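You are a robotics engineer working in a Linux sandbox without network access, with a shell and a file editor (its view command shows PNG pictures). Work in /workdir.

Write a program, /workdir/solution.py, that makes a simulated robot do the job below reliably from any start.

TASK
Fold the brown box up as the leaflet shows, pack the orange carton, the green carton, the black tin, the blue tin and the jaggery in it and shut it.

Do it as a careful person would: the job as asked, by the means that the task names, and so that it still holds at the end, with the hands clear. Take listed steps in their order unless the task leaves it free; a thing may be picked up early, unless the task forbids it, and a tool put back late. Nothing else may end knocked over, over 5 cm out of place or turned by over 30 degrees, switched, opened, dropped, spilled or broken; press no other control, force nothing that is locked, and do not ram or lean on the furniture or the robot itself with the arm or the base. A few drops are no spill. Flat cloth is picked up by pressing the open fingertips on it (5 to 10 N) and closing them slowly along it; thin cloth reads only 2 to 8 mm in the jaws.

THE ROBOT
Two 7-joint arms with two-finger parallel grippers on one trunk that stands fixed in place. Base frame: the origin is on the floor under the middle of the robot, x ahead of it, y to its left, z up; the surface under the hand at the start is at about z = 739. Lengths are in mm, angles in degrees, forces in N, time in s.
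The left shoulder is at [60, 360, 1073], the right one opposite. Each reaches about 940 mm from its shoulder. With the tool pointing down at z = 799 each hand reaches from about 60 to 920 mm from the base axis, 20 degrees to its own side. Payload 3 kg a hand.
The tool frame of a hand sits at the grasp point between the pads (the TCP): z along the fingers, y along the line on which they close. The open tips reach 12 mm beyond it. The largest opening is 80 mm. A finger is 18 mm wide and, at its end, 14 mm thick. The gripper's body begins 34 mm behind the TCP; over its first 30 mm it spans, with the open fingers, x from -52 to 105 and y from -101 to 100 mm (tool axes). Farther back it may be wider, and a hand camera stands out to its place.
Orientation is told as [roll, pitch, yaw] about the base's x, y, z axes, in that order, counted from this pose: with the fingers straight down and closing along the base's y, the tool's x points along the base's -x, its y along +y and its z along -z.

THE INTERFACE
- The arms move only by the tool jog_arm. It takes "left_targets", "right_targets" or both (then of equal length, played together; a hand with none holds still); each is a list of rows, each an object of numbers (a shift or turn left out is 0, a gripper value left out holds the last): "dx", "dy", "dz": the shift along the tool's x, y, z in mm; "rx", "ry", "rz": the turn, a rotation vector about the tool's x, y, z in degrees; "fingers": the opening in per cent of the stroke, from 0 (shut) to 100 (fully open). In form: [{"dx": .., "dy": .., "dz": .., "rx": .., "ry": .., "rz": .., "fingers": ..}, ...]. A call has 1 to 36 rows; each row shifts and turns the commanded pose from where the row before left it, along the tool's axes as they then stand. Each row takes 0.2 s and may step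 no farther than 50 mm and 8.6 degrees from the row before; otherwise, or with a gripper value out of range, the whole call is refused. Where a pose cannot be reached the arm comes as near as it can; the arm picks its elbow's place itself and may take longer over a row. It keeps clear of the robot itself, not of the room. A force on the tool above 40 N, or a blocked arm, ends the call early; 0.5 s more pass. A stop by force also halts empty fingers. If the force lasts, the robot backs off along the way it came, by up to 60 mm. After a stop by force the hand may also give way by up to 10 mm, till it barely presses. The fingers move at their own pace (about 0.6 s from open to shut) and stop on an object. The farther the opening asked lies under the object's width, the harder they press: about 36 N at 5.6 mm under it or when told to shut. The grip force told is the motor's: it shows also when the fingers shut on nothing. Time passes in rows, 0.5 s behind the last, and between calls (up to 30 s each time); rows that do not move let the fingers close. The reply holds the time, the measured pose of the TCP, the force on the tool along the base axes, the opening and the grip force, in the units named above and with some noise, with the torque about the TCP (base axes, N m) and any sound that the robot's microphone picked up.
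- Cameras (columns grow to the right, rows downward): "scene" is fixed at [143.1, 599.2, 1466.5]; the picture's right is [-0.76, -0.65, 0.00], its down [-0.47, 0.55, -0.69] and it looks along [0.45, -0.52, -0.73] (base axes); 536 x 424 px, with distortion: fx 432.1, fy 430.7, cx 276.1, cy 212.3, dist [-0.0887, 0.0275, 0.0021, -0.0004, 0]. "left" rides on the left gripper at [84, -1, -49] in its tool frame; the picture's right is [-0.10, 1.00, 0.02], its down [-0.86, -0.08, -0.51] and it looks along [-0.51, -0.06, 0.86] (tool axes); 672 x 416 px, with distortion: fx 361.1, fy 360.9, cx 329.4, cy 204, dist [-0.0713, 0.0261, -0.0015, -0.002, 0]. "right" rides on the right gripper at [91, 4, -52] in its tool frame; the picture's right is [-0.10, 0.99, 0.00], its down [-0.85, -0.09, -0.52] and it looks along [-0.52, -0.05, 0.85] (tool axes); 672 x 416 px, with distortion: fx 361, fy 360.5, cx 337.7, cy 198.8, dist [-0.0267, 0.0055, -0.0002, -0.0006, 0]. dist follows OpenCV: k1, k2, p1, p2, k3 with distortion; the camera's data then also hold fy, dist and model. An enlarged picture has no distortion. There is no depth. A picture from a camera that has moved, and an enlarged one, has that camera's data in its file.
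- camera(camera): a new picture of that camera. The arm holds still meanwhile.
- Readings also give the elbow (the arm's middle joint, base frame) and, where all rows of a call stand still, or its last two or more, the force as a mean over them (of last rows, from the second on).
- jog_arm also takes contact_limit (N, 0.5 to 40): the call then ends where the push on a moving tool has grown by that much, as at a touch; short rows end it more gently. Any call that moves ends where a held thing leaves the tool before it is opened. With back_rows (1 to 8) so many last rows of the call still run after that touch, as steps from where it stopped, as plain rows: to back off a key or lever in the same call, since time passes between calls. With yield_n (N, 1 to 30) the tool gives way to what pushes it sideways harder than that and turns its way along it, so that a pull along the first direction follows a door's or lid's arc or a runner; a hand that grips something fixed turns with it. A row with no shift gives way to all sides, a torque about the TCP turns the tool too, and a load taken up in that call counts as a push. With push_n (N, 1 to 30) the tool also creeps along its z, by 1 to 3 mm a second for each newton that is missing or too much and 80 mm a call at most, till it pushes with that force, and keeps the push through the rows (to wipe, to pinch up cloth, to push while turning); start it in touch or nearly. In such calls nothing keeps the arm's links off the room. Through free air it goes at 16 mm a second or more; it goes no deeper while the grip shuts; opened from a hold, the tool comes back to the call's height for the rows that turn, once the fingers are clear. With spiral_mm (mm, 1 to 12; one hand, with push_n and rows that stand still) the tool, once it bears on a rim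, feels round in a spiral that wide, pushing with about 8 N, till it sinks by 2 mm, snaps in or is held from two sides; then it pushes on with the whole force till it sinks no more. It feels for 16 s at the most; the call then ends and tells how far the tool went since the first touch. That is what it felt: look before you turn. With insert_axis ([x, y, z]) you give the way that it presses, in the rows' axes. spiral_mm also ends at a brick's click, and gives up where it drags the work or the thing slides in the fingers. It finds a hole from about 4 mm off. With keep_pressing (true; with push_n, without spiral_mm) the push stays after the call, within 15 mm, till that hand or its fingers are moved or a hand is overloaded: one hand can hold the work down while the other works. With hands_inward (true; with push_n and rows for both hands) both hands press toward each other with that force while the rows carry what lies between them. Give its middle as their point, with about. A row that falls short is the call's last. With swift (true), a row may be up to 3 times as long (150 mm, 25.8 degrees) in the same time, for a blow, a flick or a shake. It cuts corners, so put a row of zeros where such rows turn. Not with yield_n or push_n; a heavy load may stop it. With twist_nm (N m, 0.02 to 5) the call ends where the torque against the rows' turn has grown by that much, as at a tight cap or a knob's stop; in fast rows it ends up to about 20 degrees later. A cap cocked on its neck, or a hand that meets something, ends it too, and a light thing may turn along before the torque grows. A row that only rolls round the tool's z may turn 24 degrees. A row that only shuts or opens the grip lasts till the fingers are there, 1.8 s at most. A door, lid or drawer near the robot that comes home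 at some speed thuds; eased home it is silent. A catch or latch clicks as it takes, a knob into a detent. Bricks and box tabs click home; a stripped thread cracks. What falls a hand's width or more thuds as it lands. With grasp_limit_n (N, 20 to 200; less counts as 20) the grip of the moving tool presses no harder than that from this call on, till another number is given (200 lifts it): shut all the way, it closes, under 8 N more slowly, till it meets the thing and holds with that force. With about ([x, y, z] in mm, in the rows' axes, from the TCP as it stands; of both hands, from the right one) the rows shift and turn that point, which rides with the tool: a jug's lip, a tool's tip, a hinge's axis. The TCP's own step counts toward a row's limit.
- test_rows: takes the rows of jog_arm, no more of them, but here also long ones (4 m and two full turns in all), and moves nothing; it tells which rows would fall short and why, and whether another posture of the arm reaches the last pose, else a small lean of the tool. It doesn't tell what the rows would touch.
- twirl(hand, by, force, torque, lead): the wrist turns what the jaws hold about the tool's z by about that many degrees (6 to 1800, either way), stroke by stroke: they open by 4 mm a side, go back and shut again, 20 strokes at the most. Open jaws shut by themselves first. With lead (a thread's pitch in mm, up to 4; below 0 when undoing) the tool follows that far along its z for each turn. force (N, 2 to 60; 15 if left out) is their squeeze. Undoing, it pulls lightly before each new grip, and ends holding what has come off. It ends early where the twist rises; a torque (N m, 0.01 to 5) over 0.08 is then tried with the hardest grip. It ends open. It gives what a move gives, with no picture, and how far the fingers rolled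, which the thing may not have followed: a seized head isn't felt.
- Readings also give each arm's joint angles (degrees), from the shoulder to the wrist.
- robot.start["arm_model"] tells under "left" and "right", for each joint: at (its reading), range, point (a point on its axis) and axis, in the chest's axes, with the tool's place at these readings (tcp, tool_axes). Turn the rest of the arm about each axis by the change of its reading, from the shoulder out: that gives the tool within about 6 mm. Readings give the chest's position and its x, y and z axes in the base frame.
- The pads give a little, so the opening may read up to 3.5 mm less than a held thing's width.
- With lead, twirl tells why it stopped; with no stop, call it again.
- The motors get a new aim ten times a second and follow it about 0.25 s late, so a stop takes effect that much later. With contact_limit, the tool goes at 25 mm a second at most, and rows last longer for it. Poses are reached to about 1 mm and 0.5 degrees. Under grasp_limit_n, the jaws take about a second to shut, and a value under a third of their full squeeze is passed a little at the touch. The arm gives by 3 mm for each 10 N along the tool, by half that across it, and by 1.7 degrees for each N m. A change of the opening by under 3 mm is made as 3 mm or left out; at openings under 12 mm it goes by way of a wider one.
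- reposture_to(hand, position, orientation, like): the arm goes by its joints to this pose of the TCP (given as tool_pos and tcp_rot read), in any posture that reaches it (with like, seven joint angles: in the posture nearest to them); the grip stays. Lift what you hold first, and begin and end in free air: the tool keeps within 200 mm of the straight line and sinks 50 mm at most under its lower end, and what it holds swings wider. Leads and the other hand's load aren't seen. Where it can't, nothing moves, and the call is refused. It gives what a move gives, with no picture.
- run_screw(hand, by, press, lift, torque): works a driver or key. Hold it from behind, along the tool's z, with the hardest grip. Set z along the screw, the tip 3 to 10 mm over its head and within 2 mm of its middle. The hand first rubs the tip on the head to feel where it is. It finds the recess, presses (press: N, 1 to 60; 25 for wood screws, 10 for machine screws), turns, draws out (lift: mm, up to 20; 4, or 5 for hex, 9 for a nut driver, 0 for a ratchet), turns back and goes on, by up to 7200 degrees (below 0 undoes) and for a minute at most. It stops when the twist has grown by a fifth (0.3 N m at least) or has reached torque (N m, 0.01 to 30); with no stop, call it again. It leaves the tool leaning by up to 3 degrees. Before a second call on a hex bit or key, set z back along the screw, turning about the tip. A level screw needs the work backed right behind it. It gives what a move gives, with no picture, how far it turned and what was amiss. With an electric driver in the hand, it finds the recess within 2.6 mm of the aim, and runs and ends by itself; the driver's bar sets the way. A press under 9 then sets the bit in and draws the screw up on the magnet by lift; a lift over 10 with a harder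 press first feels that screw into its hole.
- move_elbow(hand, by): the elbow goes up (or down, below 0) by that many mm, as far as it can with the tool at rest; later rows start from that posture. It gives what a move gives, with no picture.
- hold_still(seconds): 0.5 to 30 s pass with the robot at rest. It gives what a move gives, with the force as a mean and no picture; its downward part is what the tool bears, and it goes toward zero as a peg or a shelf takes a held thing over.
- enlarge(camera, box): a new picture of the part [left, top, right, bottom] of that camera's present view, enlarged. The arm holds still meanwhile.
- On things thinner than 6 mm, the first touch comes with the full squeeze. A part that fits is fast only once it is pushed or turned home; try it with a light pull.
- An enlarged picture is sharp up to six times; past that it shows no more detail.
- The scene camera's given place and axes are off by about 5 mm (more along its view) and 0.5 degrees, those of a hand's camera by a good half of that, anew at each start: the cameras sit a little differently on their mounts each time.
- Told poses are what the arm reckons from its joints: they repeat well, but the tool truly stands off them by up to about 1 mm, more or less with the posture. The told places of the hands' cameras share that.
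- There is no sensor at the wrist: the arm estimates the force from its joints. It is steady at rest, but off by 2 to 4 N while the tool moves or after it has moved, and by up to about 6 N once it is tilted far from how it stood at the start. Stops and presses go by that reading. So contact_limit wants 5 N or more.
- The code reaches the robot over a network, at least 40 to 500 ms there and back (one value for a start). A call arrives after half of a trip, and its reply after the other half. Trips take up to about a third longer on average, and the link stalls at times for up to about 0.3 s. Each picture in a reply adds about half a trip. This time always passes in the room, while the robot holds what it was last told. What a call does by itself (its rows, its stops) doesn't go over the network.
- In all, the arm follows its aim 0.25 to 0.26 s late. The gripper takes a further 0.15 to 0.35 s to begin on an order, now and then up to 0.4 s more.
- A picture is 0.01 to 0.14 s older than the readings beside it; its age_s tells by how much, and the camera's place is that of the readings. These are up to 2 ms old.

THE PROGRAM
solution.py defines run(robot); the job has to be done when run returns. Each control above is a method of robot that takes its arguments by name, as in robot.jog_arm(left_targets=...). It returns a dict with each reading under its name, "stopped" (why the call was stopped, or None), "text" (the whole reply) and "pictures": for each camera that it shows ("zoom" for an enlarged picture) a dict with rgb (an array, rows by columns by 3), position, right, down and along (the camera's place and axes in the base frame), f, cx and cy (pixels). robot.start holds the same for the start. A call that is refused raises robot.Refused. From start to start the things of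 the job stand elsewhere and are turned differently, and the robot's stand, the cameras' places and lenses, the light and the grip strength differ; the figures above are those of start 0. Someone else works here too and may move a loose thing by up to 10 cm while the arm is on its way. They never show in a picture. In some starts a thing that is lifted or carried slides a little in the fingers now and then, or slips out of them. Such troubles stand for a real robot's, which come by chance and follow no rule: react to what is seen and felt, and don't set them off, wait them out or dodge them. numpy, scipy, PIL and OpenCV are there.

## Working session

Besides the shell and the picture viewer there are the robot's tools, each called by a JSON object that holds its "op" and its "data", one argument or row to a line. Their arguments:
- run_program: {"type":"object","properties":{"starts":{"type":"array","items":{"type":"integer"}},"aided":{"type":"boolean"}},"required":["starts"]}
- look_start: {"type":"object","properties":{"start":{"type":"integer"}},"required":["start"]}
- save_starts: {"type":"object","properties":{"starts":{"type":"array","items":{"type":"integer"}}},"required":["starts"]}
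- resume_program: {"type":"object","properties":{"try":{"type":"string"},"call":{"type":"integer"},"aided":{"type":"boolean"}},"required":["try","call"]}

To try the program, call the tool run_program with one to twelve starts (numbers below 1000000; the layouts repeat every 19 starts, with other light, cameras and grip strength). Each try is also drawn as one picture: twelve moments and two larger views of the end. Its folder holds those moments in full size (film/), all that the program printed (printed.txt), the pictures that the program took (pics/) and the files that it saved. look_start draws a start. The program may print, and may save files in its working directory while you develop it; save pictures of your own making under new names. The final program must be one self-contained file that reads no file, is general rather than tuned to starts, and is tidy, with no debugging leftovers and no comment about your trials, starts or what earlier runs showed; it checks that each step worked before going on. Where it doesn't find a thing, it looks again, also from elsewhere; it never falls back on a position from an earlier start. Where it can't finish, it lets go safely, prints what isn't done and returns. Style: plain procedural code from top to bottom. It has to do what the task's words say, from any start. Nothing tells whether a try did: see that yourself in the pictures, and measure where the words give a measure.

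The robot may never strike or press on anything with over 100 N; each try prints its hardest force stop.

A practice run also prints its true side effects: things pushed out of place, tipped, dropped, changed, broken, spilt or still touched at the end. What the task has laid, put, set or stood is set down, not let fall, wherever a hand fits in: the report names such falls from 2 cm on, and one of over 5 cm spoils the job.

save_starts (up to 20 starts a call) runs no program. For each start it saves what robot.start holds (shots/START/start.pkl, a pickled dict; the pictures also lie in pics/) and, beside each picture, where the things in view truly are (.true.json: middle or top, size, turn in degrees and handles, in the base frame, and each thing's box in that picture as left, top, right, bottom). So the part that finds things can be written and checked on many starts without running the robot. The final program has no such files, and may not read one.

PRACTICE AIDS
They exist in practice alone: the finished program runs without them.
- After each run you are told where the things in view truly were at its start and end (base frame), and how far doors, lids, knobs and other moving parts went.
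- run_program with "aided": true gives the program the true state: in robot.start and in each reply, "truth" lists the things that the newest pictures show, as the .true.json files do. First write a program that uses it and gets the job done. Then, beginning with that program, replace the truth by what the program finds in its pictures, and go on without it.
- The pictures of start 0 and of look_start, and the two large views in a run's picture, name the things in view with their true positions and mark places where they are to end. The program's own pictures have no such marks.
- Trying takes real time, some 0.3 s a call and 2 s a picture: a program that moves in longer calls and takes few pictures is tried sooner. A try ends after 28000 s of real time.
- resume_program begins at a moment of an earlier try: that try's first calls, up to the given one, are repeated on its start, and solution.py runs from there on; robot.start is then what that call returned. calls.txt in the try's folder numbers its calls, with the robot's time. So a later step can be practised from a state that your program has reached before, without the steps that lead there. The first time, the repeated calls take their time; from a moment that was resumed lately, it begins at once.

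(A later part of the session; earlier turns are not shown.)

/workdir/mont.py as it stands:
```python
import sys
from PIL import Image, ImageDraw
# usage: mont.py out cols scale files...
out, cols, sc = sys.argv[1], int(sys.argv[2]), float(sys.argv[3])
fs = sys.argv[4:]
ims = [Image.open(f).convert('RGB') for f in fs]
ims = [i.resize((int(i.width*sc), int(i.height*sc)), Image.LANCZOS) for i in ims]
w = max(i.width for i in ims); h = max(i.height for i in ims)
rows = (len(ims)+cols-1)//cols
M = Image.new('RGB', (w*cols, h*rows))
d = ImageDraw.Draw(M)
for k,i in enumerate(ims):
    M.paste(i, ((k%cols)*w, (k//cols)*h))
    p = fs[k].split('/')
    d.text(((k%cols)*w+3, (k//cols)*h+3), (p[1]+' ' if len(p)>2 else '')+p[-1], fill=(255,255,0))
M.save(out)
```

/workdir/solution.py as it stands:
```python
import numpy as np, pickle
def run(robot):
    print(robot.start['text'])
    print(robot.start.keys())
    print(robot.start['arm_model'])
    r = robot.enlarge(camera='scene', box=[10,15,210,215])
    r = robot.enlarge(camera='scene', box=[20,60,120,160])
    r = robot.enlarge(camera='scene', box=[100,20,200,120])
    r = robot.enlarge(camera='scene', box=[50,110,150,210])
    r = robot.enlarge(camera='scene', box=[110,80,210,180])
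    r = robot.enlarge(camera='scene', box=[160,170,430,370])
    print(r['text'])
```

View /tmp/m.png

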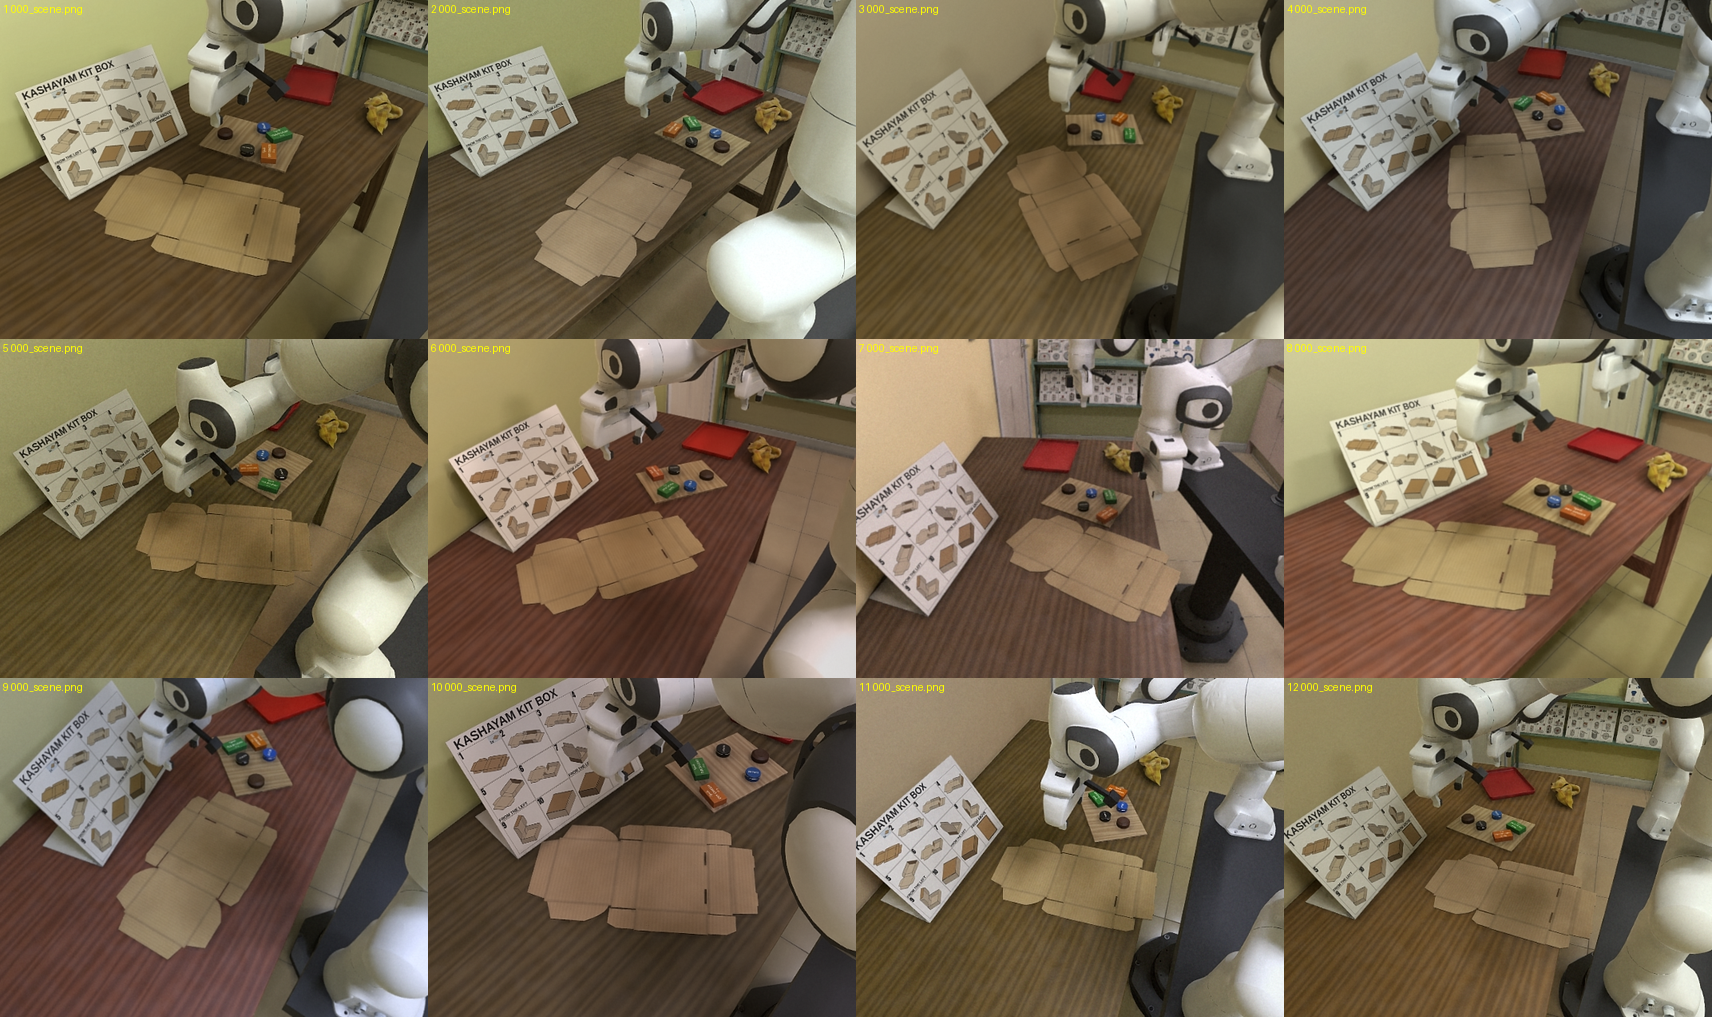

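```bash
cd /workdir; python3 mont.py /tmp/m.png 3 0.9 $(for i in $(seq 13 18); do echo shots/$i/pics/000_scene.png; done); python3 - <<'EOF'
import json, pickle, numpy as np, collections
acc=collections.defaultdict(list)
for s in range(19):
    T={}
    for c in ['scene','left','right']:
        for t in json.load(open(f'shots/{s}/pics/000_{c}.true.json'))['things']: T[t['name']]=t
    b=T['brown box']
    c=np.array(b['centre'])
    d=np.array(T['brown box lid flap']['centre'])-c
    a=np.arctan2(d[1],d[0])-np.pi/2
    R=np.array([[np.cos(a),-np.sin(a),0],[np.sin(a),np.cos(a),0],[0,0,1]])
    for k,t in T.items():
        if k.startswith('brown box ') and 'pivot' in t:
            acc[k].append(np.r_[(np.array(t['centre'])-c)@R,(np.array(t['pivot'])-c)@R,np.array(t['axis'])@R, (np.array(t['handles'][0])-c)@R if 'handles' in t else [0,0,0], t['shut_open']])
        elif k=='brown box inside': acc[k].append((np.array(t['top'])-c)@R)
        elif k.startswith('remedy') or 'towel' in k: print(s,t)
np.set_printoptions(precision=1,suppress=True,linewidth=200)
for k,v in acc.items(): print(k.ljust(28),len(v),np.mean(v,0))
EOF
```

```text
Traceback (most recent call last):
  File "<stdin>", line 9, in <module>
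KeyError: 'brown box lid flap'
```

View /tmp/m.png

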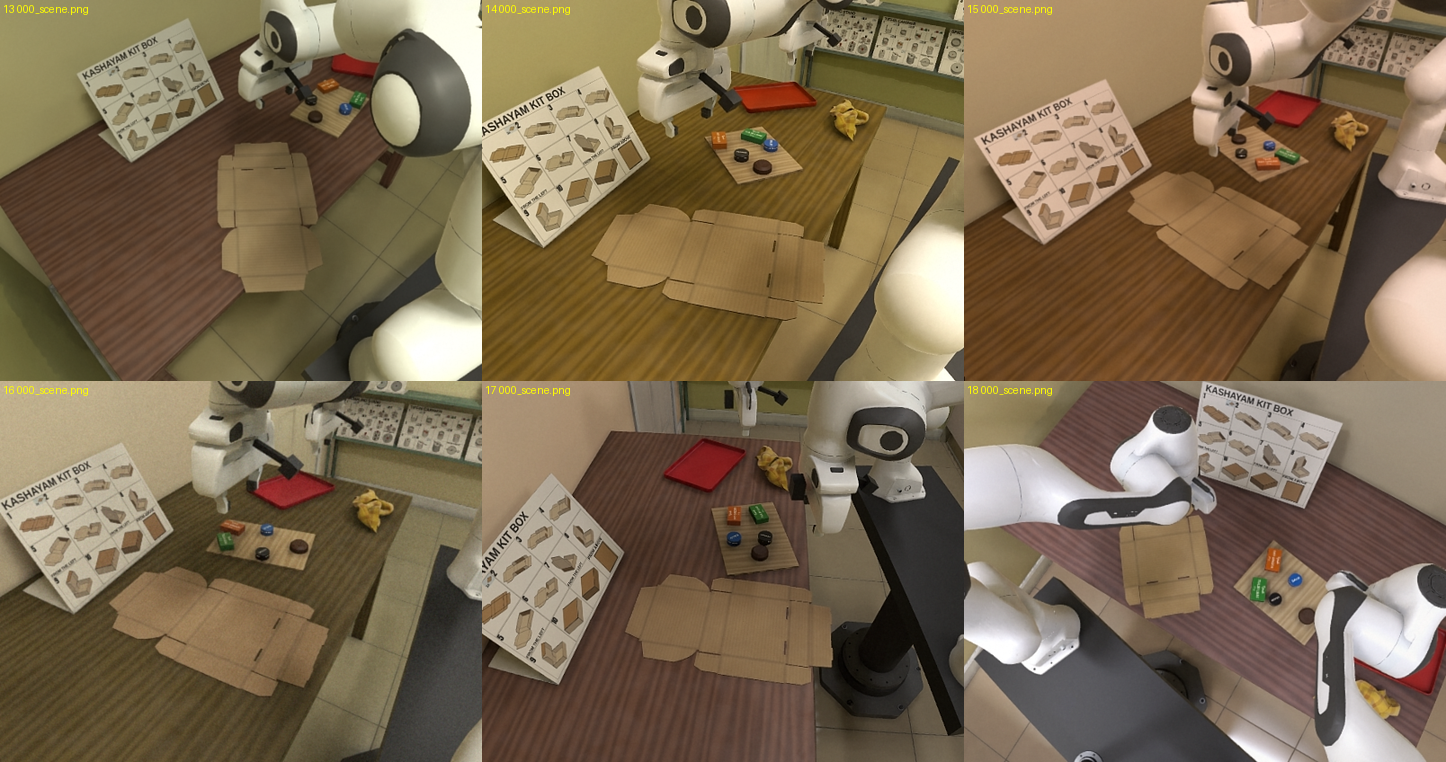

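```bash
cd /workdir; python3 - <<'EOF'
import json, pickle, numpy as np, collections
acc=collections.defaultdict(list)
for s in range(19):
    T={}
    for c in ['scene','left','right']:
        for t in json.load(open(f'shots/{s}/pics/000_{c}.true.json'))['things']: T[t['name']]=t
    b=T['brown box']
    c=np.array(b['centre'])
    k='brown box lid flap' if 'brown box lid flap' in T else 'brown box lid'
    d=np.array(T[k]['centre'])-c
    a=np.arctan2(d[1],d[0])-np.pi/2
    R=np.array([[np.cos(a),-np.sin(a),0],[np.sin(a),np.cos(a),0],[0,0,1]])
    for k,t in T.items():
        if k.startswith('brown box ') and 'pivot' in t:
            acc[k].append(np.r_[(np.array(t['centre'])-c)@R,(np.array(t['pivot'])-c)@R,np.array(t['axis'])@R, (np.array(t['handles'][0])-c)@R if 'handles' in t else [0,0,0], t['shut_open']])
        elif k=='brown box inside': acc[k].append((np.array(t['top'])-c)@R)
        elif k.startswith('remedy') or 'towel' in k: print(s,t)
np.set_printoptions(precision=1,suppress=True,linewidth=200)
for k,v in acc.items(): print(k.ljust(28),len(v),np.mean(v,0))
EOF
```

```text
Traceback (most recent call last):
  File "<stdin>", line 10, in <module>
KeyError: 'brown box lid'
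```

```bash
cd /workdir; python3 - <<'EOF'
import json, pickle, numpy as np, collections
acc=collections.defaultdict(list)
for s in range(18):
    T={}
    for c in ['scene','left','right']:
        for t in json.load(open(f'shots/{s}/pics/000_{c}.true.json'))['things']: T[t['name']]=t
    b=T['brown box']
    c=np.array(b['centre'])
    k='brown box lid flap' if 'brown box lid flap' in T else 'brown box lid'
    if k not in T: continue
    d=np.array(T[k]['centre'])-c
    a=np.arctan2(d[1],d[0])-np.pi/2
    R=np.array([[np.cos(a),-np.sin(a),0],[np.sin(a),np.cos(a),0],[0,0,1]])
    for k,t in T.items():
        if k.startswith('brown box ') and 'pivot' in t:
            acc[k].append(np.r_[(np.array(t['centre'])-c)@R,(np.array(t['pivot'])-c)@R,np.array(t['axis'])@R, (np.array(t['handles'][0])-c)@R if 'handles' in t else [0,0,0], t['shut_open']])
        elif k=='brown box inside': acc[k].append((np.array(t['top'])-c)@R)
        elif (k.startswith('remedy') or 'towel' in k) and s in (9,11,12): print(s,t)
np.set_printoptions(precision=1,suppress=True,linewidth=200)
for k,v in acc.items(): print(k.ljust(28),len(v),np.mean(v,0))
EOF
```

```text
11 {'name': 'remedy board', 'centre': [500.0, -202.0, 744.0], 'size': [192.0, 273.0, 8.0], 'yaw': -146.0, 'tilt': 0, 'foot_top_z': [740.0, 748.0], 'box': [293, -2, 678, 249]}
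11 {'name': 'yellow towel', 'centre': [419.0, -559.0, 761.0], 'corners': [[356.0, -609.0, 760.0], [475.0, -664.0, 745.0], [425.0, -457.0, 775.0], [358.0, -436.0, 741.0]], 'top_z': 803.0, 'own_corners': [[447.0, -666.0, 741.0], [494.0, -609.0, 755.0], [358.0, -436.0, 741.0], [452.0, -631.0, 783.0]], 'lies_open': 0.18, 'box': [-13, 0, 97, 51]}
12 {'name': 'remedy board', 'centre': [652.0, -69.0, 743.0], 'size': [197.0, 293.0, 7.0], 'yaw': 84.0, 'tilt': 0, 'foot_top_z': [739.0, 747.0], 'box': [267, -23, 546, 222]}
12 {'name': 'remedy leaflet', 'centre': [912.0, 310.0, 872.0], 'size': [420.0, 193.0, 265.0], 'yaw': -83.0, 'tilt': 0, 'foot_top_z': [739.0, 1005.0], 'box': [502, 204, 676, 424]}
brown box inside             9 [0.  1.8 1.6]
brown box back wall          9 [  0.3 104.4   0.   -0.   79.    0.    1.   -0.    0.    0.    0.    0.   90.    0. ]
brown box lid                9 [  0.  203.5   0.    0.1 129.2   0.    1.   -0.    0.    0.    0.    0.   90.    0. ]
brown box right back ear     9 [116.6 103.7   0.  117.5  75.9   0.    1.   -0.    0.  112.4 125.3   0.   90.    0. ]
brown box right lid wing     7 [106.3 206.5   0.   87.2 203.6   0.   -0.   -1.    0.  121.1 218.1   0.   90.    0. ]
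brown box left back ear      9 [-116.4  104.     0.  -117.1   75.8    0.     1.    -0.     0.  -106.4  125.2    0.    90.     0. ]
brown box left lid wing      6 [-105.8  206.6    0.   -87.   203.7    0.     0.     1.     0.  -121.1  218.2    0.    90.     0. ]
brown box right side         8 [116.7   0.1   0.   91.6  -0.1   0.   -0.   -1.    0.    0.    0.    0.   90.    0. ]
brown box lid flap           2 [  0.  298.4   0.   -0.4 277.3   0.    1.   -0.    0.   -0.1 311.4   0.   90.    0. ]
brown box left side          7 [-116.8    0.1    0.   -91.4    0.3    0.     0.     1.     0.     0.     0.     0.    90.     0. ]
brown box right front ear    2 [ 116.9 -104.6    0.   117.6  -75.6    0.    -1.    -0.     0.   112.6 -127.3    0.    90.     0. ]
brown box front wall         3 [   0.3 -104.4    0.     0.5  -78.9    0.    -1.     0.     0.     0.     0.     0.    90.     0. ]
brown box wall top           1 [   0.9 -132.     0.     1.  -128.8    0.    -1.     0.     0.     0.     0.     0.    90.     0. ]
```

```bash
cd /workdir; mkdir -p dev; cat > dev/lib0.py <<'EOF'
import numpy as np, cv2, pickle
from scipy.spatial.transform import Rotation as Rot
np.set_printoptions(precision=1, suppress=True, linewidth=200)
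DOWN = np.diag([-1.0, 1.0, -1.0])
S = {}
def rot(axis, deg):
    a = np.array(axis, float)
    return Rot.from_rotvec(a/np.linalg.norm(a)*np.radians(deg)).as_matrix()
def rz(d): return rot([0,0,1], d)
def ry(d): return rot([0,1,0], d)
def rx(d): return rot([1,0,0], d)
def begin(robot):
    S['robot'] = robot; S['last'] = robot.start; S['T'] = {}
    note(robot.start)
def note(r):
    if 'left_tool_pos' in r: S['last'] = r
    for t in (r.get('truth') or []): S['T'][t['name']] = t
    return r
def pose(h):
    r = S['last']
    return np.array(r[h+'_tool_pos'], float), Rot.from_euler('xyz', r[h+'_tcp_rot'], degrees=True).as_matrix() @ DOWN
def force(h): return np.array(S['last'][h+'_ft_force'])
def rows_to(p, R, way, step=45, turn=8):
    rows = []
    for w in way:
        q, Q = np.array(w[0], float), w[1]
        g = w[2] if len(w) > 2 else None
        v = Rot.from_matrix(R.T @ Q).as_rotvec()
        n = max(1, int(np.ceil(np.linalg.norm(q-p)/step)), int(np.ceil(np.degrees(np.linalg.norm(v))/turn)))
        for i in range(n):
            d = R.T @ (q-p)/n
            row = dict(zip(('dx','dy','dz','rx','ry','rz'), map(float, np.r_[d, np.degrees(v)/n])))
            if g is not None: row['fingers'] = float(g/0.8)
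            rows.append(row)
            R = R @ Rot.from_rotvec(v/n).as_matrix()
        p = q
    return rows
def move(h, way, step=45, turn=8, **kw):
    p, R = pose(h)
    rows = rows_to(p, R, way, step, turn)
    for i in range(0, len(rows), 36):
        r = note(S['robot'].jog_arm(**{h+'_targets': rows[i:i+36]}, **kw))
        if r['stopped']: break
    return r
def go(h, p, R, g=None, **kw): return move(h, [(p, R, g)], **kw)
EOF
cat > dev/e1.py <<'EOF'
def run(robot):
    begin(robot)
    print(type(robot.start['truth']))
    b = S['T']['brown box']; c = np.array(b['centre']); B = rz(b['yaw'])
    # camera straight down over the blank
    R = B @ rz(0) @ ry(30) @ DOWN
    for y, z in ((60, 330), (-70, 200), (200, 200)):
        cam = c + B @ [0, y, z]
        r = go('left', cam - R @ [84, 0, -49], R, 80)
        print(r['text']); print(r['pictures'].keys(), len(r.get('truth') or []))
        r = robot.camera(camera='left')
    print(r['text'], r.keys())
    r = robot.camera(camera='scene')
    r = robot.test_rows(left_targets=[{'dz': -900}])
    print(r)
EOF
cat dev/lib0.py dev/e1.py > solution.py
```

```text
(no output)
```

{"op": "run_program", "data": {
  "starts": [16],
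  "aided": true
}}

```text
start 16: the program ran to its end; ended at 7 s after 8 calls; force stops 0; side effects: none; picture: runs/003_start16/film.png
truly, at the start (base frame, mm): brown box middle [518.0, 111.0, 740.0], turned -86.0 degrees; orange carton middle [744.0, -231.0, 756.0], turned 180.0 degrees; brown box inside top [520.0, 111.0, 742.0], turned -86.0 degrees; green carton middle [721.0, -153.0, 756.0], turned 133.0 degrees; black tin middle [598.0, -153.0, 756.0], turned 74.0 degrees; blue tin middle [646.0, -273.0, 756.0], turned 70.0 degrees; jaggery middle [525.0, -240.0, 757.0], turned -138.0 degrees; yellow towel middle [407.0, -579.0, 759.0], its own corners [[430.0, -688.0, 739.0], [479.0, -633.0, 753.0], [352.0, -453.0, 739.0], [437.0, -653.0, 782.0]], 18% lying open; remedy board middle [633.0, -220.0, 742.0], turned -79.0 degrees; brown box front wall middle [414.0, 103.0, 740.0], turned to -0.0 degrees (shut 90.0, open 0.0); brown box back wall middle [622.0, 118.0, 740.0], turned to -0.0 degrees (shut 90.0, open 0.0); brown box right side middle [527.0, -5.0, 740.0], turned to 0.0 degrees (shut 90.0, open 0.0); brown box left side middle [510.0, 227.0, 740.0], turned to 0.0 degrees (shut 90.0, open 0.0); brown box wall top middle [386.0, 101.0, 740.0], turned to -0.0 degrees (shut 90.0, open 0.0); brown box right front ear middle [422.0, -13.0, 740.0], turned to -0.0 degrees (shut 90.0, open 0.0); brown box left front ear middle [405.0, 220.0, 740.0], turned to -0.0 degrees (shut 90.0, open 0.0)
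truly, at the end (base frame, mm): brown box middle [518.0, 111.0, 740.0], turned -86.0 degrees; orange carton middle [744.0, -231.0, 756.0], turned 180.0 degrees; brown box inside top [520.0, 111.0, 742.0], turned -86.0 degrees; green carton middle [721.0, -153.0, 756.0], turned 133.0 degrees; black tin middle [598.0, -153.0, 756.0], turned 74.0 degrees; blue tin middle [646.0, -273.0, 756.0], turned 70.0 degrees; jaggery middle [525.0, -240.0, 757.0], turned -138.0 degrees; brown box lid middle [721.0, 125.0, 740.0], turned to 0.0 degrees (shut 90.0, open 0.0); brown box right lid wing middle [732.0, 20.0, 740.0], turned to 0.0 degrees (shut 90.0, open 0.0); brown box back wall middle [622.0, 118.0, 740.0], turned to -0.0 degrees (shut 90.0, open 0.0); brown box lid flap middle [815.0, 132.0, 740.0], turned to 0.0 degrees (shut 90.0, open 0.0); brown box right back ear middle [630.0, 2.0, 740.0], turned to 0.0 degrees (shut 90.0, open 0.0); brown box left lid wing middle [717.0, 232.0, 740.0], turned to 0.0 degrees (shut 90.0, open 0.0); brown box left back ear middle [613.0, 235.0, 740.0], turned to 0.0 degrees (shut 90.0, open 0.0); brown box right side middle [527.0, -5.0, 740.0], turned to 0.0 degrees (shut 90.0, open 0.0); remedy leaflet middle [989.0, 73.0, 871.0], turned -85.0 degrees
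truly, parts that move: brown box front wall turns from 90 (shut) to 0 (open) degrees: -0 at the start, -0 to -0 on the way, -0 at the end; brown box back wall turns from 90 (shut) to 0 (open) degrees: -0 at the start, -0 to -0 on the way, -0 at the end; brown box right side turns from 90 (shut) to 0 (open) degrees: 0 at the start, 0 to 0 on the way, 0 at the end; brown box left side turns from 90 (shut) to 0 (open) degrees: 0 at the start, 0 to 0 on the way, 0 at the end; brown box wall top turns from 90 (shut) to 0 (open) degrees: -0 at the start, -0 to -0 on the way, -0 at the end; brown box right front ear turns from 90 (shut) to 0 (open) degrees: -0 at the start, -0 to -0 on the way, -0 at the end; brown box left front ear turns from 90 (shut) to 0 (open) degrees: -0 at the start, -0 to -0 on the way, -0 at the end; brown box right back ear turns from 90 (shut) to 0 (open) degrees: 0 at the start, 0 to 0 on the way, 0 at the end
80.0, 'tilt': 0, 'foot_top_z': [746.0, 766.0]}, {'name': 'brown box inside', 'top': [520.0, 111.0, 742.0], 'size': [156.0, 121.0], 'yaw': -86.0}, {'name': 'green carton', 'centre': [721.0, -153.0, 756.0], 'size': [67.0, 40.0, 20.0], 'yaw': 133.0, 'tilt': 0, 'foot_top_z': [746.0, 766.0]}, {'name': 'black tin', 'centre': [598.0, -153.0, 756.0], 'size': [41.0, 40.0, 20.0], 'yaw': 74.0, 'tilt': 0, 'foot_top_z': [746.0, 766.0]}, {'name': 'blue tin', 'centre': [646.0, -273.0, 756.0], 'size': [41.0, 40.0, 20.0], 'yaw': 70.0, 'tilt': 0, 'foot_top_z': [746.0, 766.0]}, {'name': 'jaggery', 'centre': [525.0, -240.0, 757.0], 'size': [55.0, 54.0, 21.0], 'yaw': -138.0, 'tilt': 0, 'foot_top_z': [746.0, 767.0]}, {'name': 'brown box lid', 'centre': [721.0, 125.0, 740.0], 'moves': 'turns', 'axis': [0.07, -1.0, 0.0], 'pivot': [647.0, 120.0, 740.0], 'now': 0.0,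 'shut_open': [90.0, 0.0]}, {'name': 'brown box right lid wing', 'centre': [732.0, 20.0, 740.0], 'handles': [[744.0, 6.0, 740.0]], 'moves': 'turns', 'axis': [-1.0, -0.07, 0.0], 'pivot': [727.0, 39.0, 740.0], 'now': 0.0, 'shut_open': [90.0, 0.0]}, {'name': 'brown box back wall', 'centre': [622.0, 118.0, 740.0], 'moves': 'turns', 'axis': [0.07, -1.0, 0.0], 'pivot': [597.0, 117.0, 740.0], 'now': -0.0, 'shut_open': [90.0, 0.0]}, {'name': 'brown box lid flap', 'centre': [815.0, 132.0, 740.0], 'handles': [[828.0, 133.0, 740.0]], 'moves': 'turns', 'axis': [0.07, -1.0, 0.0], 'pivot': [795.0, 131.0, 740.0], 'now': 0.0, 'shut_open': [90.0, 0.0]}, {'name': 'brown box right back ear', 'centre': [630.0, 2.0, 740.0], 'handles': [[651.0, 8.0, 740.0]], 'moves': 'turns', 'axis': [0.07, -1.0, 0.0], 'pivot': [602.0, -1.0, 740.0], 'now': 0.0, 'shut_open': [90.0, 0.0]}, {'name': 'brown box left lid wing', 'centre': [717.0, 232.0, 740.0], 'handles': [[727.0, 247.0, 740.0]], 'moves': 'turns', 'axis': [1.0, 0.07, 0.0], 'pivot': [715.0, 212.0, 740.0], 'now': 0.0, 'shut_open': [90.0, 0.0]}, {'name': 'brown box left back ear', 'centre': [613.0, 235.0, 740.0], 'handles': [[635.0, 226.0, 740.0]], 'moves': 'turns', 'axis': [0.07, -1.0, 0.0], 'pivot': [585.0, 233.0, 740.0], 'now': 0.0, 'shut_open': [90.0, 0.0]}, {'name': 'brown box right side', 'centre': [527.0, -5.0, 740.0], 'moves': 'turns', 'axis': [-1.0, -0.07, 0.0], 'pivot': [525.0, 20.0, 740.0], 'now': 0.0, 'shut_open': [90.0, 0.0]}, {'name': 'remedy leaflet', 'centre': [989.0, 73.0, 871.0], 'size': [420.0, 193.0, 265.0], 'yaw': -85.0, 'tilt': 0, 'foot_top_z': [739.0, 1004.0]}], 'pictures': {}}
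```

```bash
cd /workdir; cut -c1-330 runs/003_start16/printed.txt | sed -n '1,24p;64,100p'; ls runs/003_start16/pics; cat runs/003_start16/calls.txt
```

```text
<class 'list'>
clock: 3.0
left_tool_pos: [581.6, 67.4, 985.1]
left_tcp_rot: [-0.1, 30.0, -86.2]
left_ft_force: [-0.7, -2.0, -0.4]
left_torque: [0.45, 0.04, 0.01]
left_opening: 80.2
left_finger_force: 0.1
left_joint angles: [27.4, 25.3, 10.5, 95.9, -26.7, 81.6, -39.2]
left_elbow: [238.2, 251.1, 1323.9]
right_tool_pos: [547.1, -404.4, 999.0]
right_tcp_rot: [0.0, 0.0, 0.0]
right_ft_force: [0.6, -0.4, 0.7]
right_torque: [-0.03, 0.04, -0.01]
right_opening: 80.2
right_finger_force: 0.1
right_joint angles: [-6.4, -4.6, 1.2, 135.4, 0.1, 49.2, -5.3]
right_elbow: [116.9, -364.9, 1395.0]
left joints allow a turn about the tool's z of: [180.0, -160.0]
chest position: [-0.1, -0.0, 1073.1]
chest axes: [[1.0, 0.0, 0.0001], [0.0, 1.0, 0.0], [-0.0001, 0.0, 1.0]]
dict_keys([]) 16
clock: 4.7
left_tool_pos: [451.1, 57.0, 856.0]
dict_keys([]) 16
taken dict_keys(['stopped', 'text', 'taken', 'truth', 'pictures'])
{'stopped': None, 'text': 'left hand would fall short: row 1 (row 1: the arm is stretched; short by 801.0 mm and 0.0 degrees; no clear posture reaches the last pose from here)', 'left hand would fall short': 'row 1 (row 1: the arm is stretched; short by 801.0 mm and 0.0 degrees; no clear posture reaches the last pose from here)'
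000_left.json
000_left.png
000_right.json
000_right.png
000_scene.json
000_scene.png
002_left.json
002_left.png
004_left.json
004_left.png
007_left.json
007_left.png
008_scene.json
008_scene.png
1 3.0 s jog_arm
2 3.0 s camera
3 4.7 s jog_arm
4 4.8 s camera
5 6.8 s jog_arm
6 6.9 s camera
7 7.0 s camera
8 7.1 s test_rows
```

```bash
cd /workdir; cat > dev/vis0.py <<'EOF'
import numpy as np, cv2, json
def load(f):
    d = json.load(open(f[:-4]+'.json')); d['rgb'] = cv2.imread(f)[:,:,::-1].copy(); return d
def project(pic, P):
    d = np.asarray(P, float) - pic['position']
    z = d @ np.array(pic['along']); x = d @ np.array(pic['right'])/z; y = d @ np.array(pic['down'])/z
    k1,k2,p1,p2,k3 = pic.get('dist', [0]*5)
    r2 = x*x+y*y; k = 1+k1*r2+k2*r2*r2+k3*r2**3
    u = x*k+2*p1*x*y+p2*(r2+2*x*x); v = y*k+p1*(r2+2*y*y)+2*p2*x*y
    return np.stack([pic['f']*u+pic['cx'], pic.get('fy', pic['f'])*v+pic['cy']], -1)
EOF
python3 - <<'EOF'
import sys; sys.path.insert(0,'dev')
from vis0 import *
from lib0 import rz
c=np.array([518,111,741.7]);B=rz(-86)
out=[]
for f,(y0,y1) in (('004',(-200,40)),('007',(60,330))):
    pic=load(f'runs/003_start16/pics/{f}_left.png')
    s=3
    X,Y=np.meshgrid(np.arange(-150,150,1/s),np.arange(y0+270,y0,-1/s))
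    P=c+np.stack([X,Y,0*X],-1)@B.T
    uv=project(pic,P).astype(np.float32)
    im=cv2.remap(pic['rgb'],uv[...,0],uv[...,1],cv2.INTER_CUBIC)
    for x in range(-140,150,20):
        cv2.line(im,((x+150)*s,0),((x+150)*s,10),(255,255,255),1); cv2.putText(im,str(x),((x+150)*s-12,22),0,0.4,(255,255,255))
        for y in range(y0,y0+270,20): cv2.circle(im,((x+150)*s,(y0+270-y)*s),1,(0,255,255),-1)
    for y in range(y0,y0+270,20): cv2.putText(im,str(y),(0,(y0+270-y)*s+4),0,0.4,(255,255,255))
    out.append(im)
cv2.imwrite('/tmp/m.png',np.hstack(out)[:,:,::-1])
EOF
```

```text
(no output)
```

View /tmp/m.png

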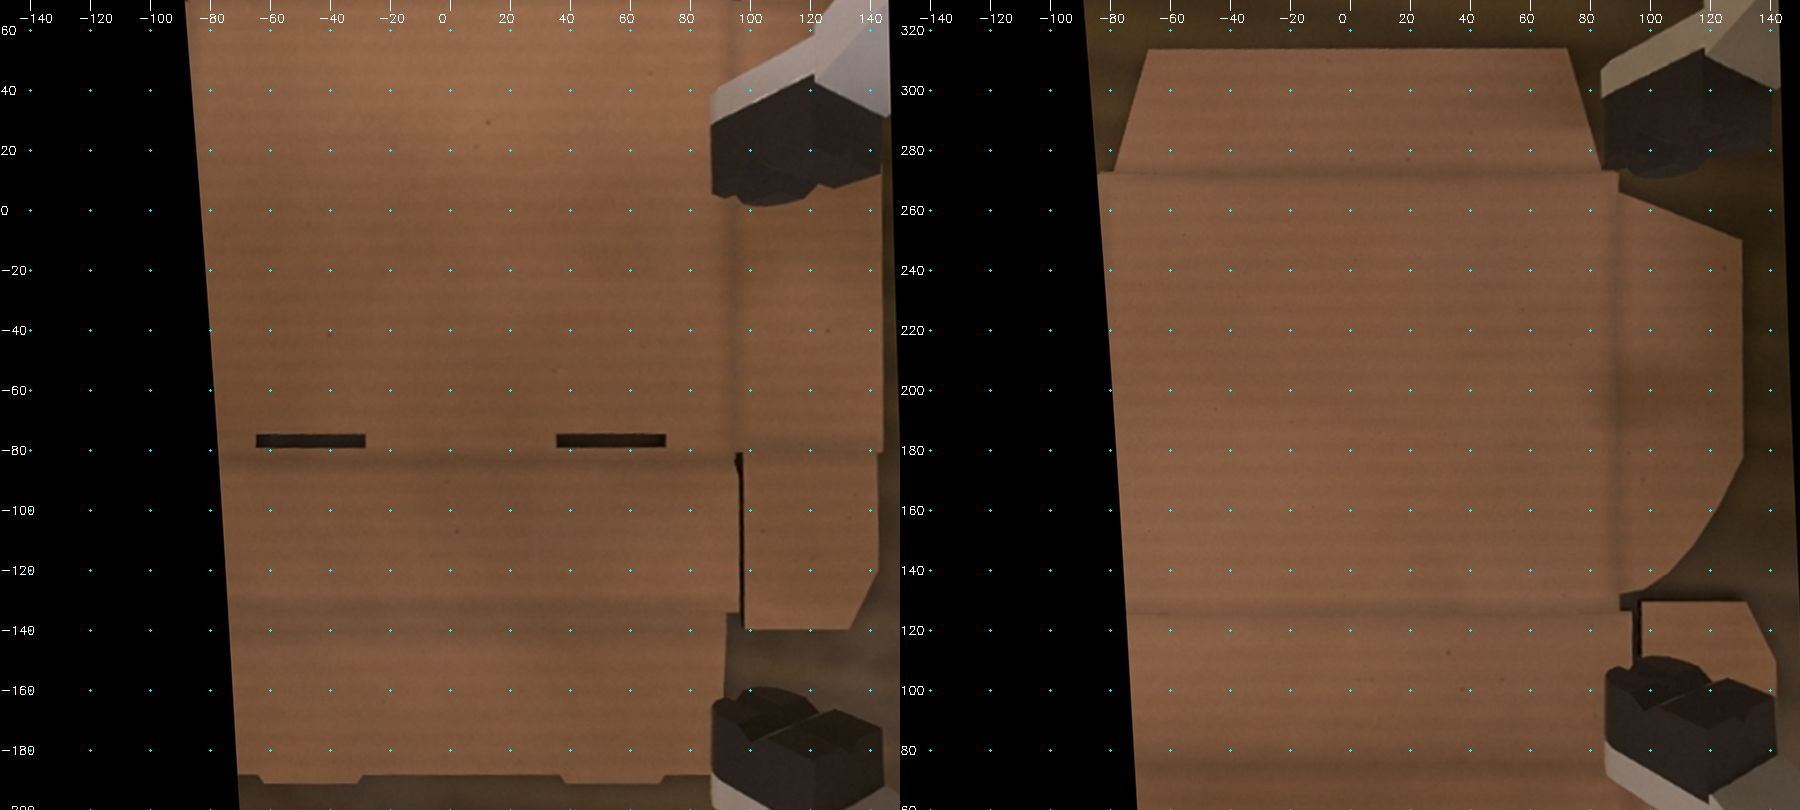

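```bash
cd /workdir; cat >> dev/lib0.py <<'EOF'
def still(h, n=2, g=None, **kw):
    row = {'dx': 0.0}
    if g is not None: row['fingers'] = g/0.8
    return note(S['robot'].jog_arm(**{h+'_targets': [row]*n}, **kw))
def boxframe():
    b = S['T']['brown box']; return np.array(b['centre']), rz(b['yaw'])
SHORT = {'right side':'RS','left side':'LS','front wall':'FW','back wall':'BW','wall top':'WT','lid':'LID','lid flap':'FL','right front ear':'RFE','left front ear':'LFE','right back ear':'RBE','left back ear':'LBE','right lid wing':'RW','left lid wing':'LW'}
def state(tag, h=None):
    r = S['last']; s = '%-12s t=%.0f' % (tag, r['clock'])
    for k in ([h] if h else []):
        p, R = pose(k)
        if 'c' in S: s += ' %s p=%s F=%s g=%.1f/%.0f' % (k[0], (p-S['c'])@S['B'], force(k)@S['B'], r[k+'_opening'], r[k+'_finger_force'])
    for t in (r.get('truth') or []):
        n = t['name']
        if n == 'brown box': s += ' box%s y%.0f t%.0f' % ([int(v) for v in t['centre']], t['yaw'], t['tilt'])
        elif 'now' in t and abs(t['now']) > 0.5: s += ' %s=%.0f' % (SHORT.get(n[10:], n[10:]), t['now'])
    if r['stopped']: s += ' STOP:' + str(r['stopped'])[:70]
    print(s)
def project(pic, P):
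    d = np.asarray(P, float) - pic['position']
    z = d @ np.array(pic['along']); x = d @ np.array(pic['right'])/z; y = d @ np.array(pic['down'])/z
    k1,k2,p1,p2,k3 = pic.get('dist', [0]*5)
    r2 = x*x+y*y; k = 1+k1*r2+k2*r2*r2+k3*r2**3
    u = x*k+2*p1*x*y+p2*(r2+2*x*x); v = y*k+p1*(r2+2*y*y)+2*p2*x*y
    return np.stack([pic['f']*u+pic['cx'], pic.get('fy', pic['f'])*v+pic['cy']], -1)
def zoom(P, half=50):
    if 'scene' not in S: S['scene'] = S['robot'].start['pictures'].get('scene') or S['robot'].camera(camera='scene')['pictures']['scene']
    u, v = project(S['scene'], P)
    return note(S['robot'].enlarge(camera='scene', box=[int(max(0,u-half*1.26)), int(max(0,v-half)), int(min(535,u+half*1.26)), int(min(423,v+half))]))
EOF
cat > dev/e2.py <<'EOF'
def run(robot):
    begin(robot)
    c, B = boxframe(); c[2] -= 1.5; S['c'], S['B'] = c, B
    W = lambda x, y, z: c + B @ [x, y, z]
    h = 'left'
    R0 = B @ rz(90) @ DOWN     # jaws close along box X
    def at(x, z, g, tilt, y=0):
        # inner finger's pad edge at (x, z), left side of the box
        Q = B @ ry(tilt) @ B.T
        return (W(x, y, z) + Q @ B @ [-g/2, 0, 12], Q @ R0, g)
    move(h, [at(-80, 40, 70, -2)]); state('above', h)
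    move(h, [at(-80, 8, 70, -2)]); state('near', h)
    move(h, [at(-80, -3, 70, -2)], step=1, contact_limit=5); state('touch', h)
    still(h, 3); state('still', h)
    still(h, 8, push_n=8); state('push', h)
    still(h, 3); state('still', h)
    zoom(W(-120, 0, 20), 35)
    move(h, [at(-80, 1, 70, -2)]); state('press', h)
    for g, t in ((64, -2), (60, -2), (57, 4), (54, 10), (50, 12)):
        move(h, [at(-80, 1+max(0,14*np.sin(np.radians(t))), g, t)], turn=2); state('g%d' % g, h)
    zoom(W(-120, 0, 20), 35)
EOF
cat dev/lib0.py dev/e2.py > solution.py
```

```text
(no output)
```

{"op": "run_program", "data": {
  "starts": [16],
  "aided": true
}}

```text
start 16: the program ran to its end; ended at 17 s after 14 calls; force stops 1, the hardest at 40 N; side effects: remedy box is still touched; picture: runs/004_start16/film.png
truly, at the start (base frame, mm): brown box middle [518.0, 111.0, 740.0], turned -86.0 degrees; orange carton middle [744.0, -231.0, 756.0], turned 180.0 degrees; brown box inside top [520.0, 111.0, 742.0], turned -86.0 degrees; green carton middle [721.0, -153.0, 756.0], turned 133.0 degrees; black tin middle [598.0, -153.0, 756.0], turned 74.0 degrees; blue tin middle [646.0, -273.0, 756.0], turned 70.0 degrees; jaggery middle [525.0, -240.0, 757.0], turned -138.0 degrees; yellow towel middle [407.0, -579.0, 759.0], its own corners [[430.0, -688.0, 739.0], [479.0, -633.0, 753.0], [352.0, -453.0, 739.0], [437.0, -653.0, 782.0]], 18% lying open; remedy board middle [633.0, -220.0, 742.0], turned -79.0 degrees; brown box front wall middle [414.0, 103.0, 740.0], turned to -0.0 degrees (shut 90.0, open 0.0); brown box back wall middle [622.0, 118.0, 740.0], turned to -0.0 degrees (shut 90.0, open 0.0); brown box right side middle [527.0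, -5.0, 740.0], turned to 0.0 degrees (shut 90.0, open 0.0); brown box left side middle [510.0, 227.0, 740.0], turned to 0.0 degrees (shut 90.0, open 0.0); brown box wall top middle [386.0, 101.0, 740.0], turned to -0.0 degrees (shut 90.0, open 0.0); brown box right front ear middle [422.0, -13.0, 740.0], turned to -0.0 degrees (shut 90.0, open 0.0); brown box left front ear middle [405.0, 220.0, 740.0], turned to -0.0 degrees (shut 90.0, open 0.0)
truly, at the end (base frame, mm): brown box middle [519.0, 106.0, 740.0], turned -86.0 degrees; orange carton middle [744.0, -231.0, 756.0], turned 180.0 degrees; brown box inside top [521.0, 106.0, 742.0], turned -86.0 degrees; green carton middle [721.0, -153.0, 756.0], turned 133.0 degrees; black tin middle [598.0, -153.0, 756.0], turned 74.0 degrees; blue tin middle [646.0, -273.0, 756.0], turned 70.0 degrees; jaggery middle [525.0, -240.0, 757.0], turned -138.0 degrees; brown box left side middle [511.0, 222.0, 740.0], turned to 0.5 degrees (shut 90.0, open 0.0); brown box left back ear middle [614.0, 230.0, 740.0], turned to 0.0 degrees (shut 90.0, open 0.0); brown box left front ear middle [406.0, 214.0, 740.0], turned to 0.0 degrees (shut 90.0, open 0.0); brown box back wall middle [623.0, 113.0, 740.0], turned to 0.0 degrees (shut 90.0, open 0.0); brown box front wall middle [415.0, 98.0, 740.0], turned to 0.0 degrees (shut 90.0, open 0.0); brown box wall top middle [387.0, 96.0, 740.0], turned to -0.0 degrees (shut 90.0, open 0.0); brown box inner wall middle [359.0, 94.0, 740.0], turned to -0.0 degrees (shut 90.0, open 0.0); brown box left lid wing middle [717.0, 227.0, 740.0], turned to 0.0 degrees (shut 90.0, open 0.0); brown box right side middle [528.0, -11.0, 740.0], turned to 0.0 degrees (shut 90.0, open 0.0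)
truly, parts that move: brown box front wall turns from 90 (shut) to 0 (open) degrees: -0 at the start, -0 to -0 on the way, 0 at the end; brown box back wall turns from 90 (shut) to 0 (open) degrees: -0 at the start, -0 to -0 on the way, 0 at the end; brown box right side turns from 90 (shut) to 0 (open) degrees: 0 at the start, 0 to 0 on the way, 0 at the end; brown box left side turns from 90 (shut) to 0 (open) degrees: 0 at the start, 0 to 0.7 on the way, 0.5 at the end; brown box wall top turns from 90 (shut) to 0 (open) degrees: -0 at the start, -0 to -0 on the way, -0 at the end; brown box right front ear turns from 90 (shut) to 0 (open) degrees: -0 at the start, -0 to -0 on the way, -0 at the end; brown box left front ear turns from 90 (shut) to 0 (open) degrees: -0 at the start, -0 to -0 on the way, 0 at the end; brown box left back ear turns from 90 (shut) to 0 (open) degrees: 0 at the start, 0 to 0 on the way, 0 at the end
above        t=2 l p=[-115.5   -0.3   51.4] F=[ 1.4 -0.7  1.2] g=69.9/0 box[518, 111, 740] y-86 t0
near         t=3 l p=[-116.2    0.7   19. ] F=[ 0.5 -0.6  1.5] g=69.9/0 box[518, 111, 740] y-86 t0
touch        t=5 l p=[-115.4   -0.8   14.1] F=[0.7 0.8 2.3] g=69.9/0 box[518, 111, 740] y-86 t0 STOP:stopped in row 6 (left hand): the force on the tool changed by as much
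still        t=6 l p=[-115.5   -0.7   14.1] F=[0.3 0.5 2.2] g=69.9/0 box[518, 111, 740] y-86 t0
push         t=8 l p=[-115.4   -0.6   13.9] F=[-0.5 -1.7 10.1] g=69.9/0 box[518, 111, 740] y-86 t0
still        t=9 l p=[-115.4   -0.6   13.9] F=[-0.3 -1.8  9.8] g=69.9/0 box[518, 111, 740] y-86 t0
press        t=10 l p=[-115.3   -0.1   13.6] F=[-0.6 -6.  12.8] g=69.9/0 box[519, 111, 740] y-86 t0
g64          t=11 l p=[-113.1    0.6   13.8] F=[-5.8 -2.6 14.9] g=63.5/0 box[519, 112, 740] y-86 t0
g60          t=13 l p=[-111.5    0.9   13.7] F=[-9.9 -2.4 18.6] g=60.4/3 box[520, 111, 740] y-86 t0
g57          t=14 l p=[-110.6    1.2   14.1] F=[-0.7 -0.8  3.4] g=60.4/0 box[520, 108, 740] y-86 t0 LS=1 STOP:stopped in row 3 (left hand): the force on the tool passed its limit a
g54          t=15 l p=[-104.7    0.7   21.9] F=[-0.6 -0.2  2.1] g=53.6/0 box[520, 106, 740] y-86 t0
g50          t=17 l p=[-101.9    0.8   22. ] F=[-1.2  2.2  6.1] g=50.2/0 box[519, 106, 740] y-86 t0
```

```bash
cd /workdir; python3 mont.py /tmp/m.png 2 1 runs/004_start16/pics/*zoom.png; cat > dev/e3.py <<'EOF'
def run(robot):
    begin(robot)
    c, B = boxframe(); c[2] -= 1.5; S['c'], S['B'] = c, B
    W = lambda x, y, z: c + B @ [x, y, z]
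    h = 'left'
    R0 = B @ rz(90) @ DOWN     # jaws close along box X
    def rel(tag, v, n=1, **kw):
        d = R0.T @ B @ v / n
        note(robot.jog_arm(left_targets=[dict(dx=d[0], dy=d[1], dz=d[2])]*n+[{}]*0, **kw)); 
        p, R = pose(h)
        print(tag, (p-c)@B, force(h)@B, np.degrees(Rot.from_matrix(R0.T@R).as_rotvec()), S['T']['brown box']['centre'][:2], S['last']['stopped'] or '')
    move(h, [(W(0,0,60), R0, 0), (W(0,0,18), R0, 0)])
    for i in range(8): rel('dn', [0,0,-1])
    for i in range(5): rel('x', [-1,0,0])
    rel('x10', [-10,0,0], 5)
    for i in range(6): rel('up', [0,0,1])
    move(h, [(W(-15,0,40), R0, 0), (W(-200,0,40), R0, 0), (W(-200,0,14), R0, 0)])
    rel('dn5', [0,0,-5], 3)
    for i in range(3): rel('x', [-1,0,0])
    rel('x10', [-10,0,0], 5)
    rel('up', [0,0,30])
EOF
cat dev/lib0.py dev/e3.py > solution.py
```

```text
(no output)
```

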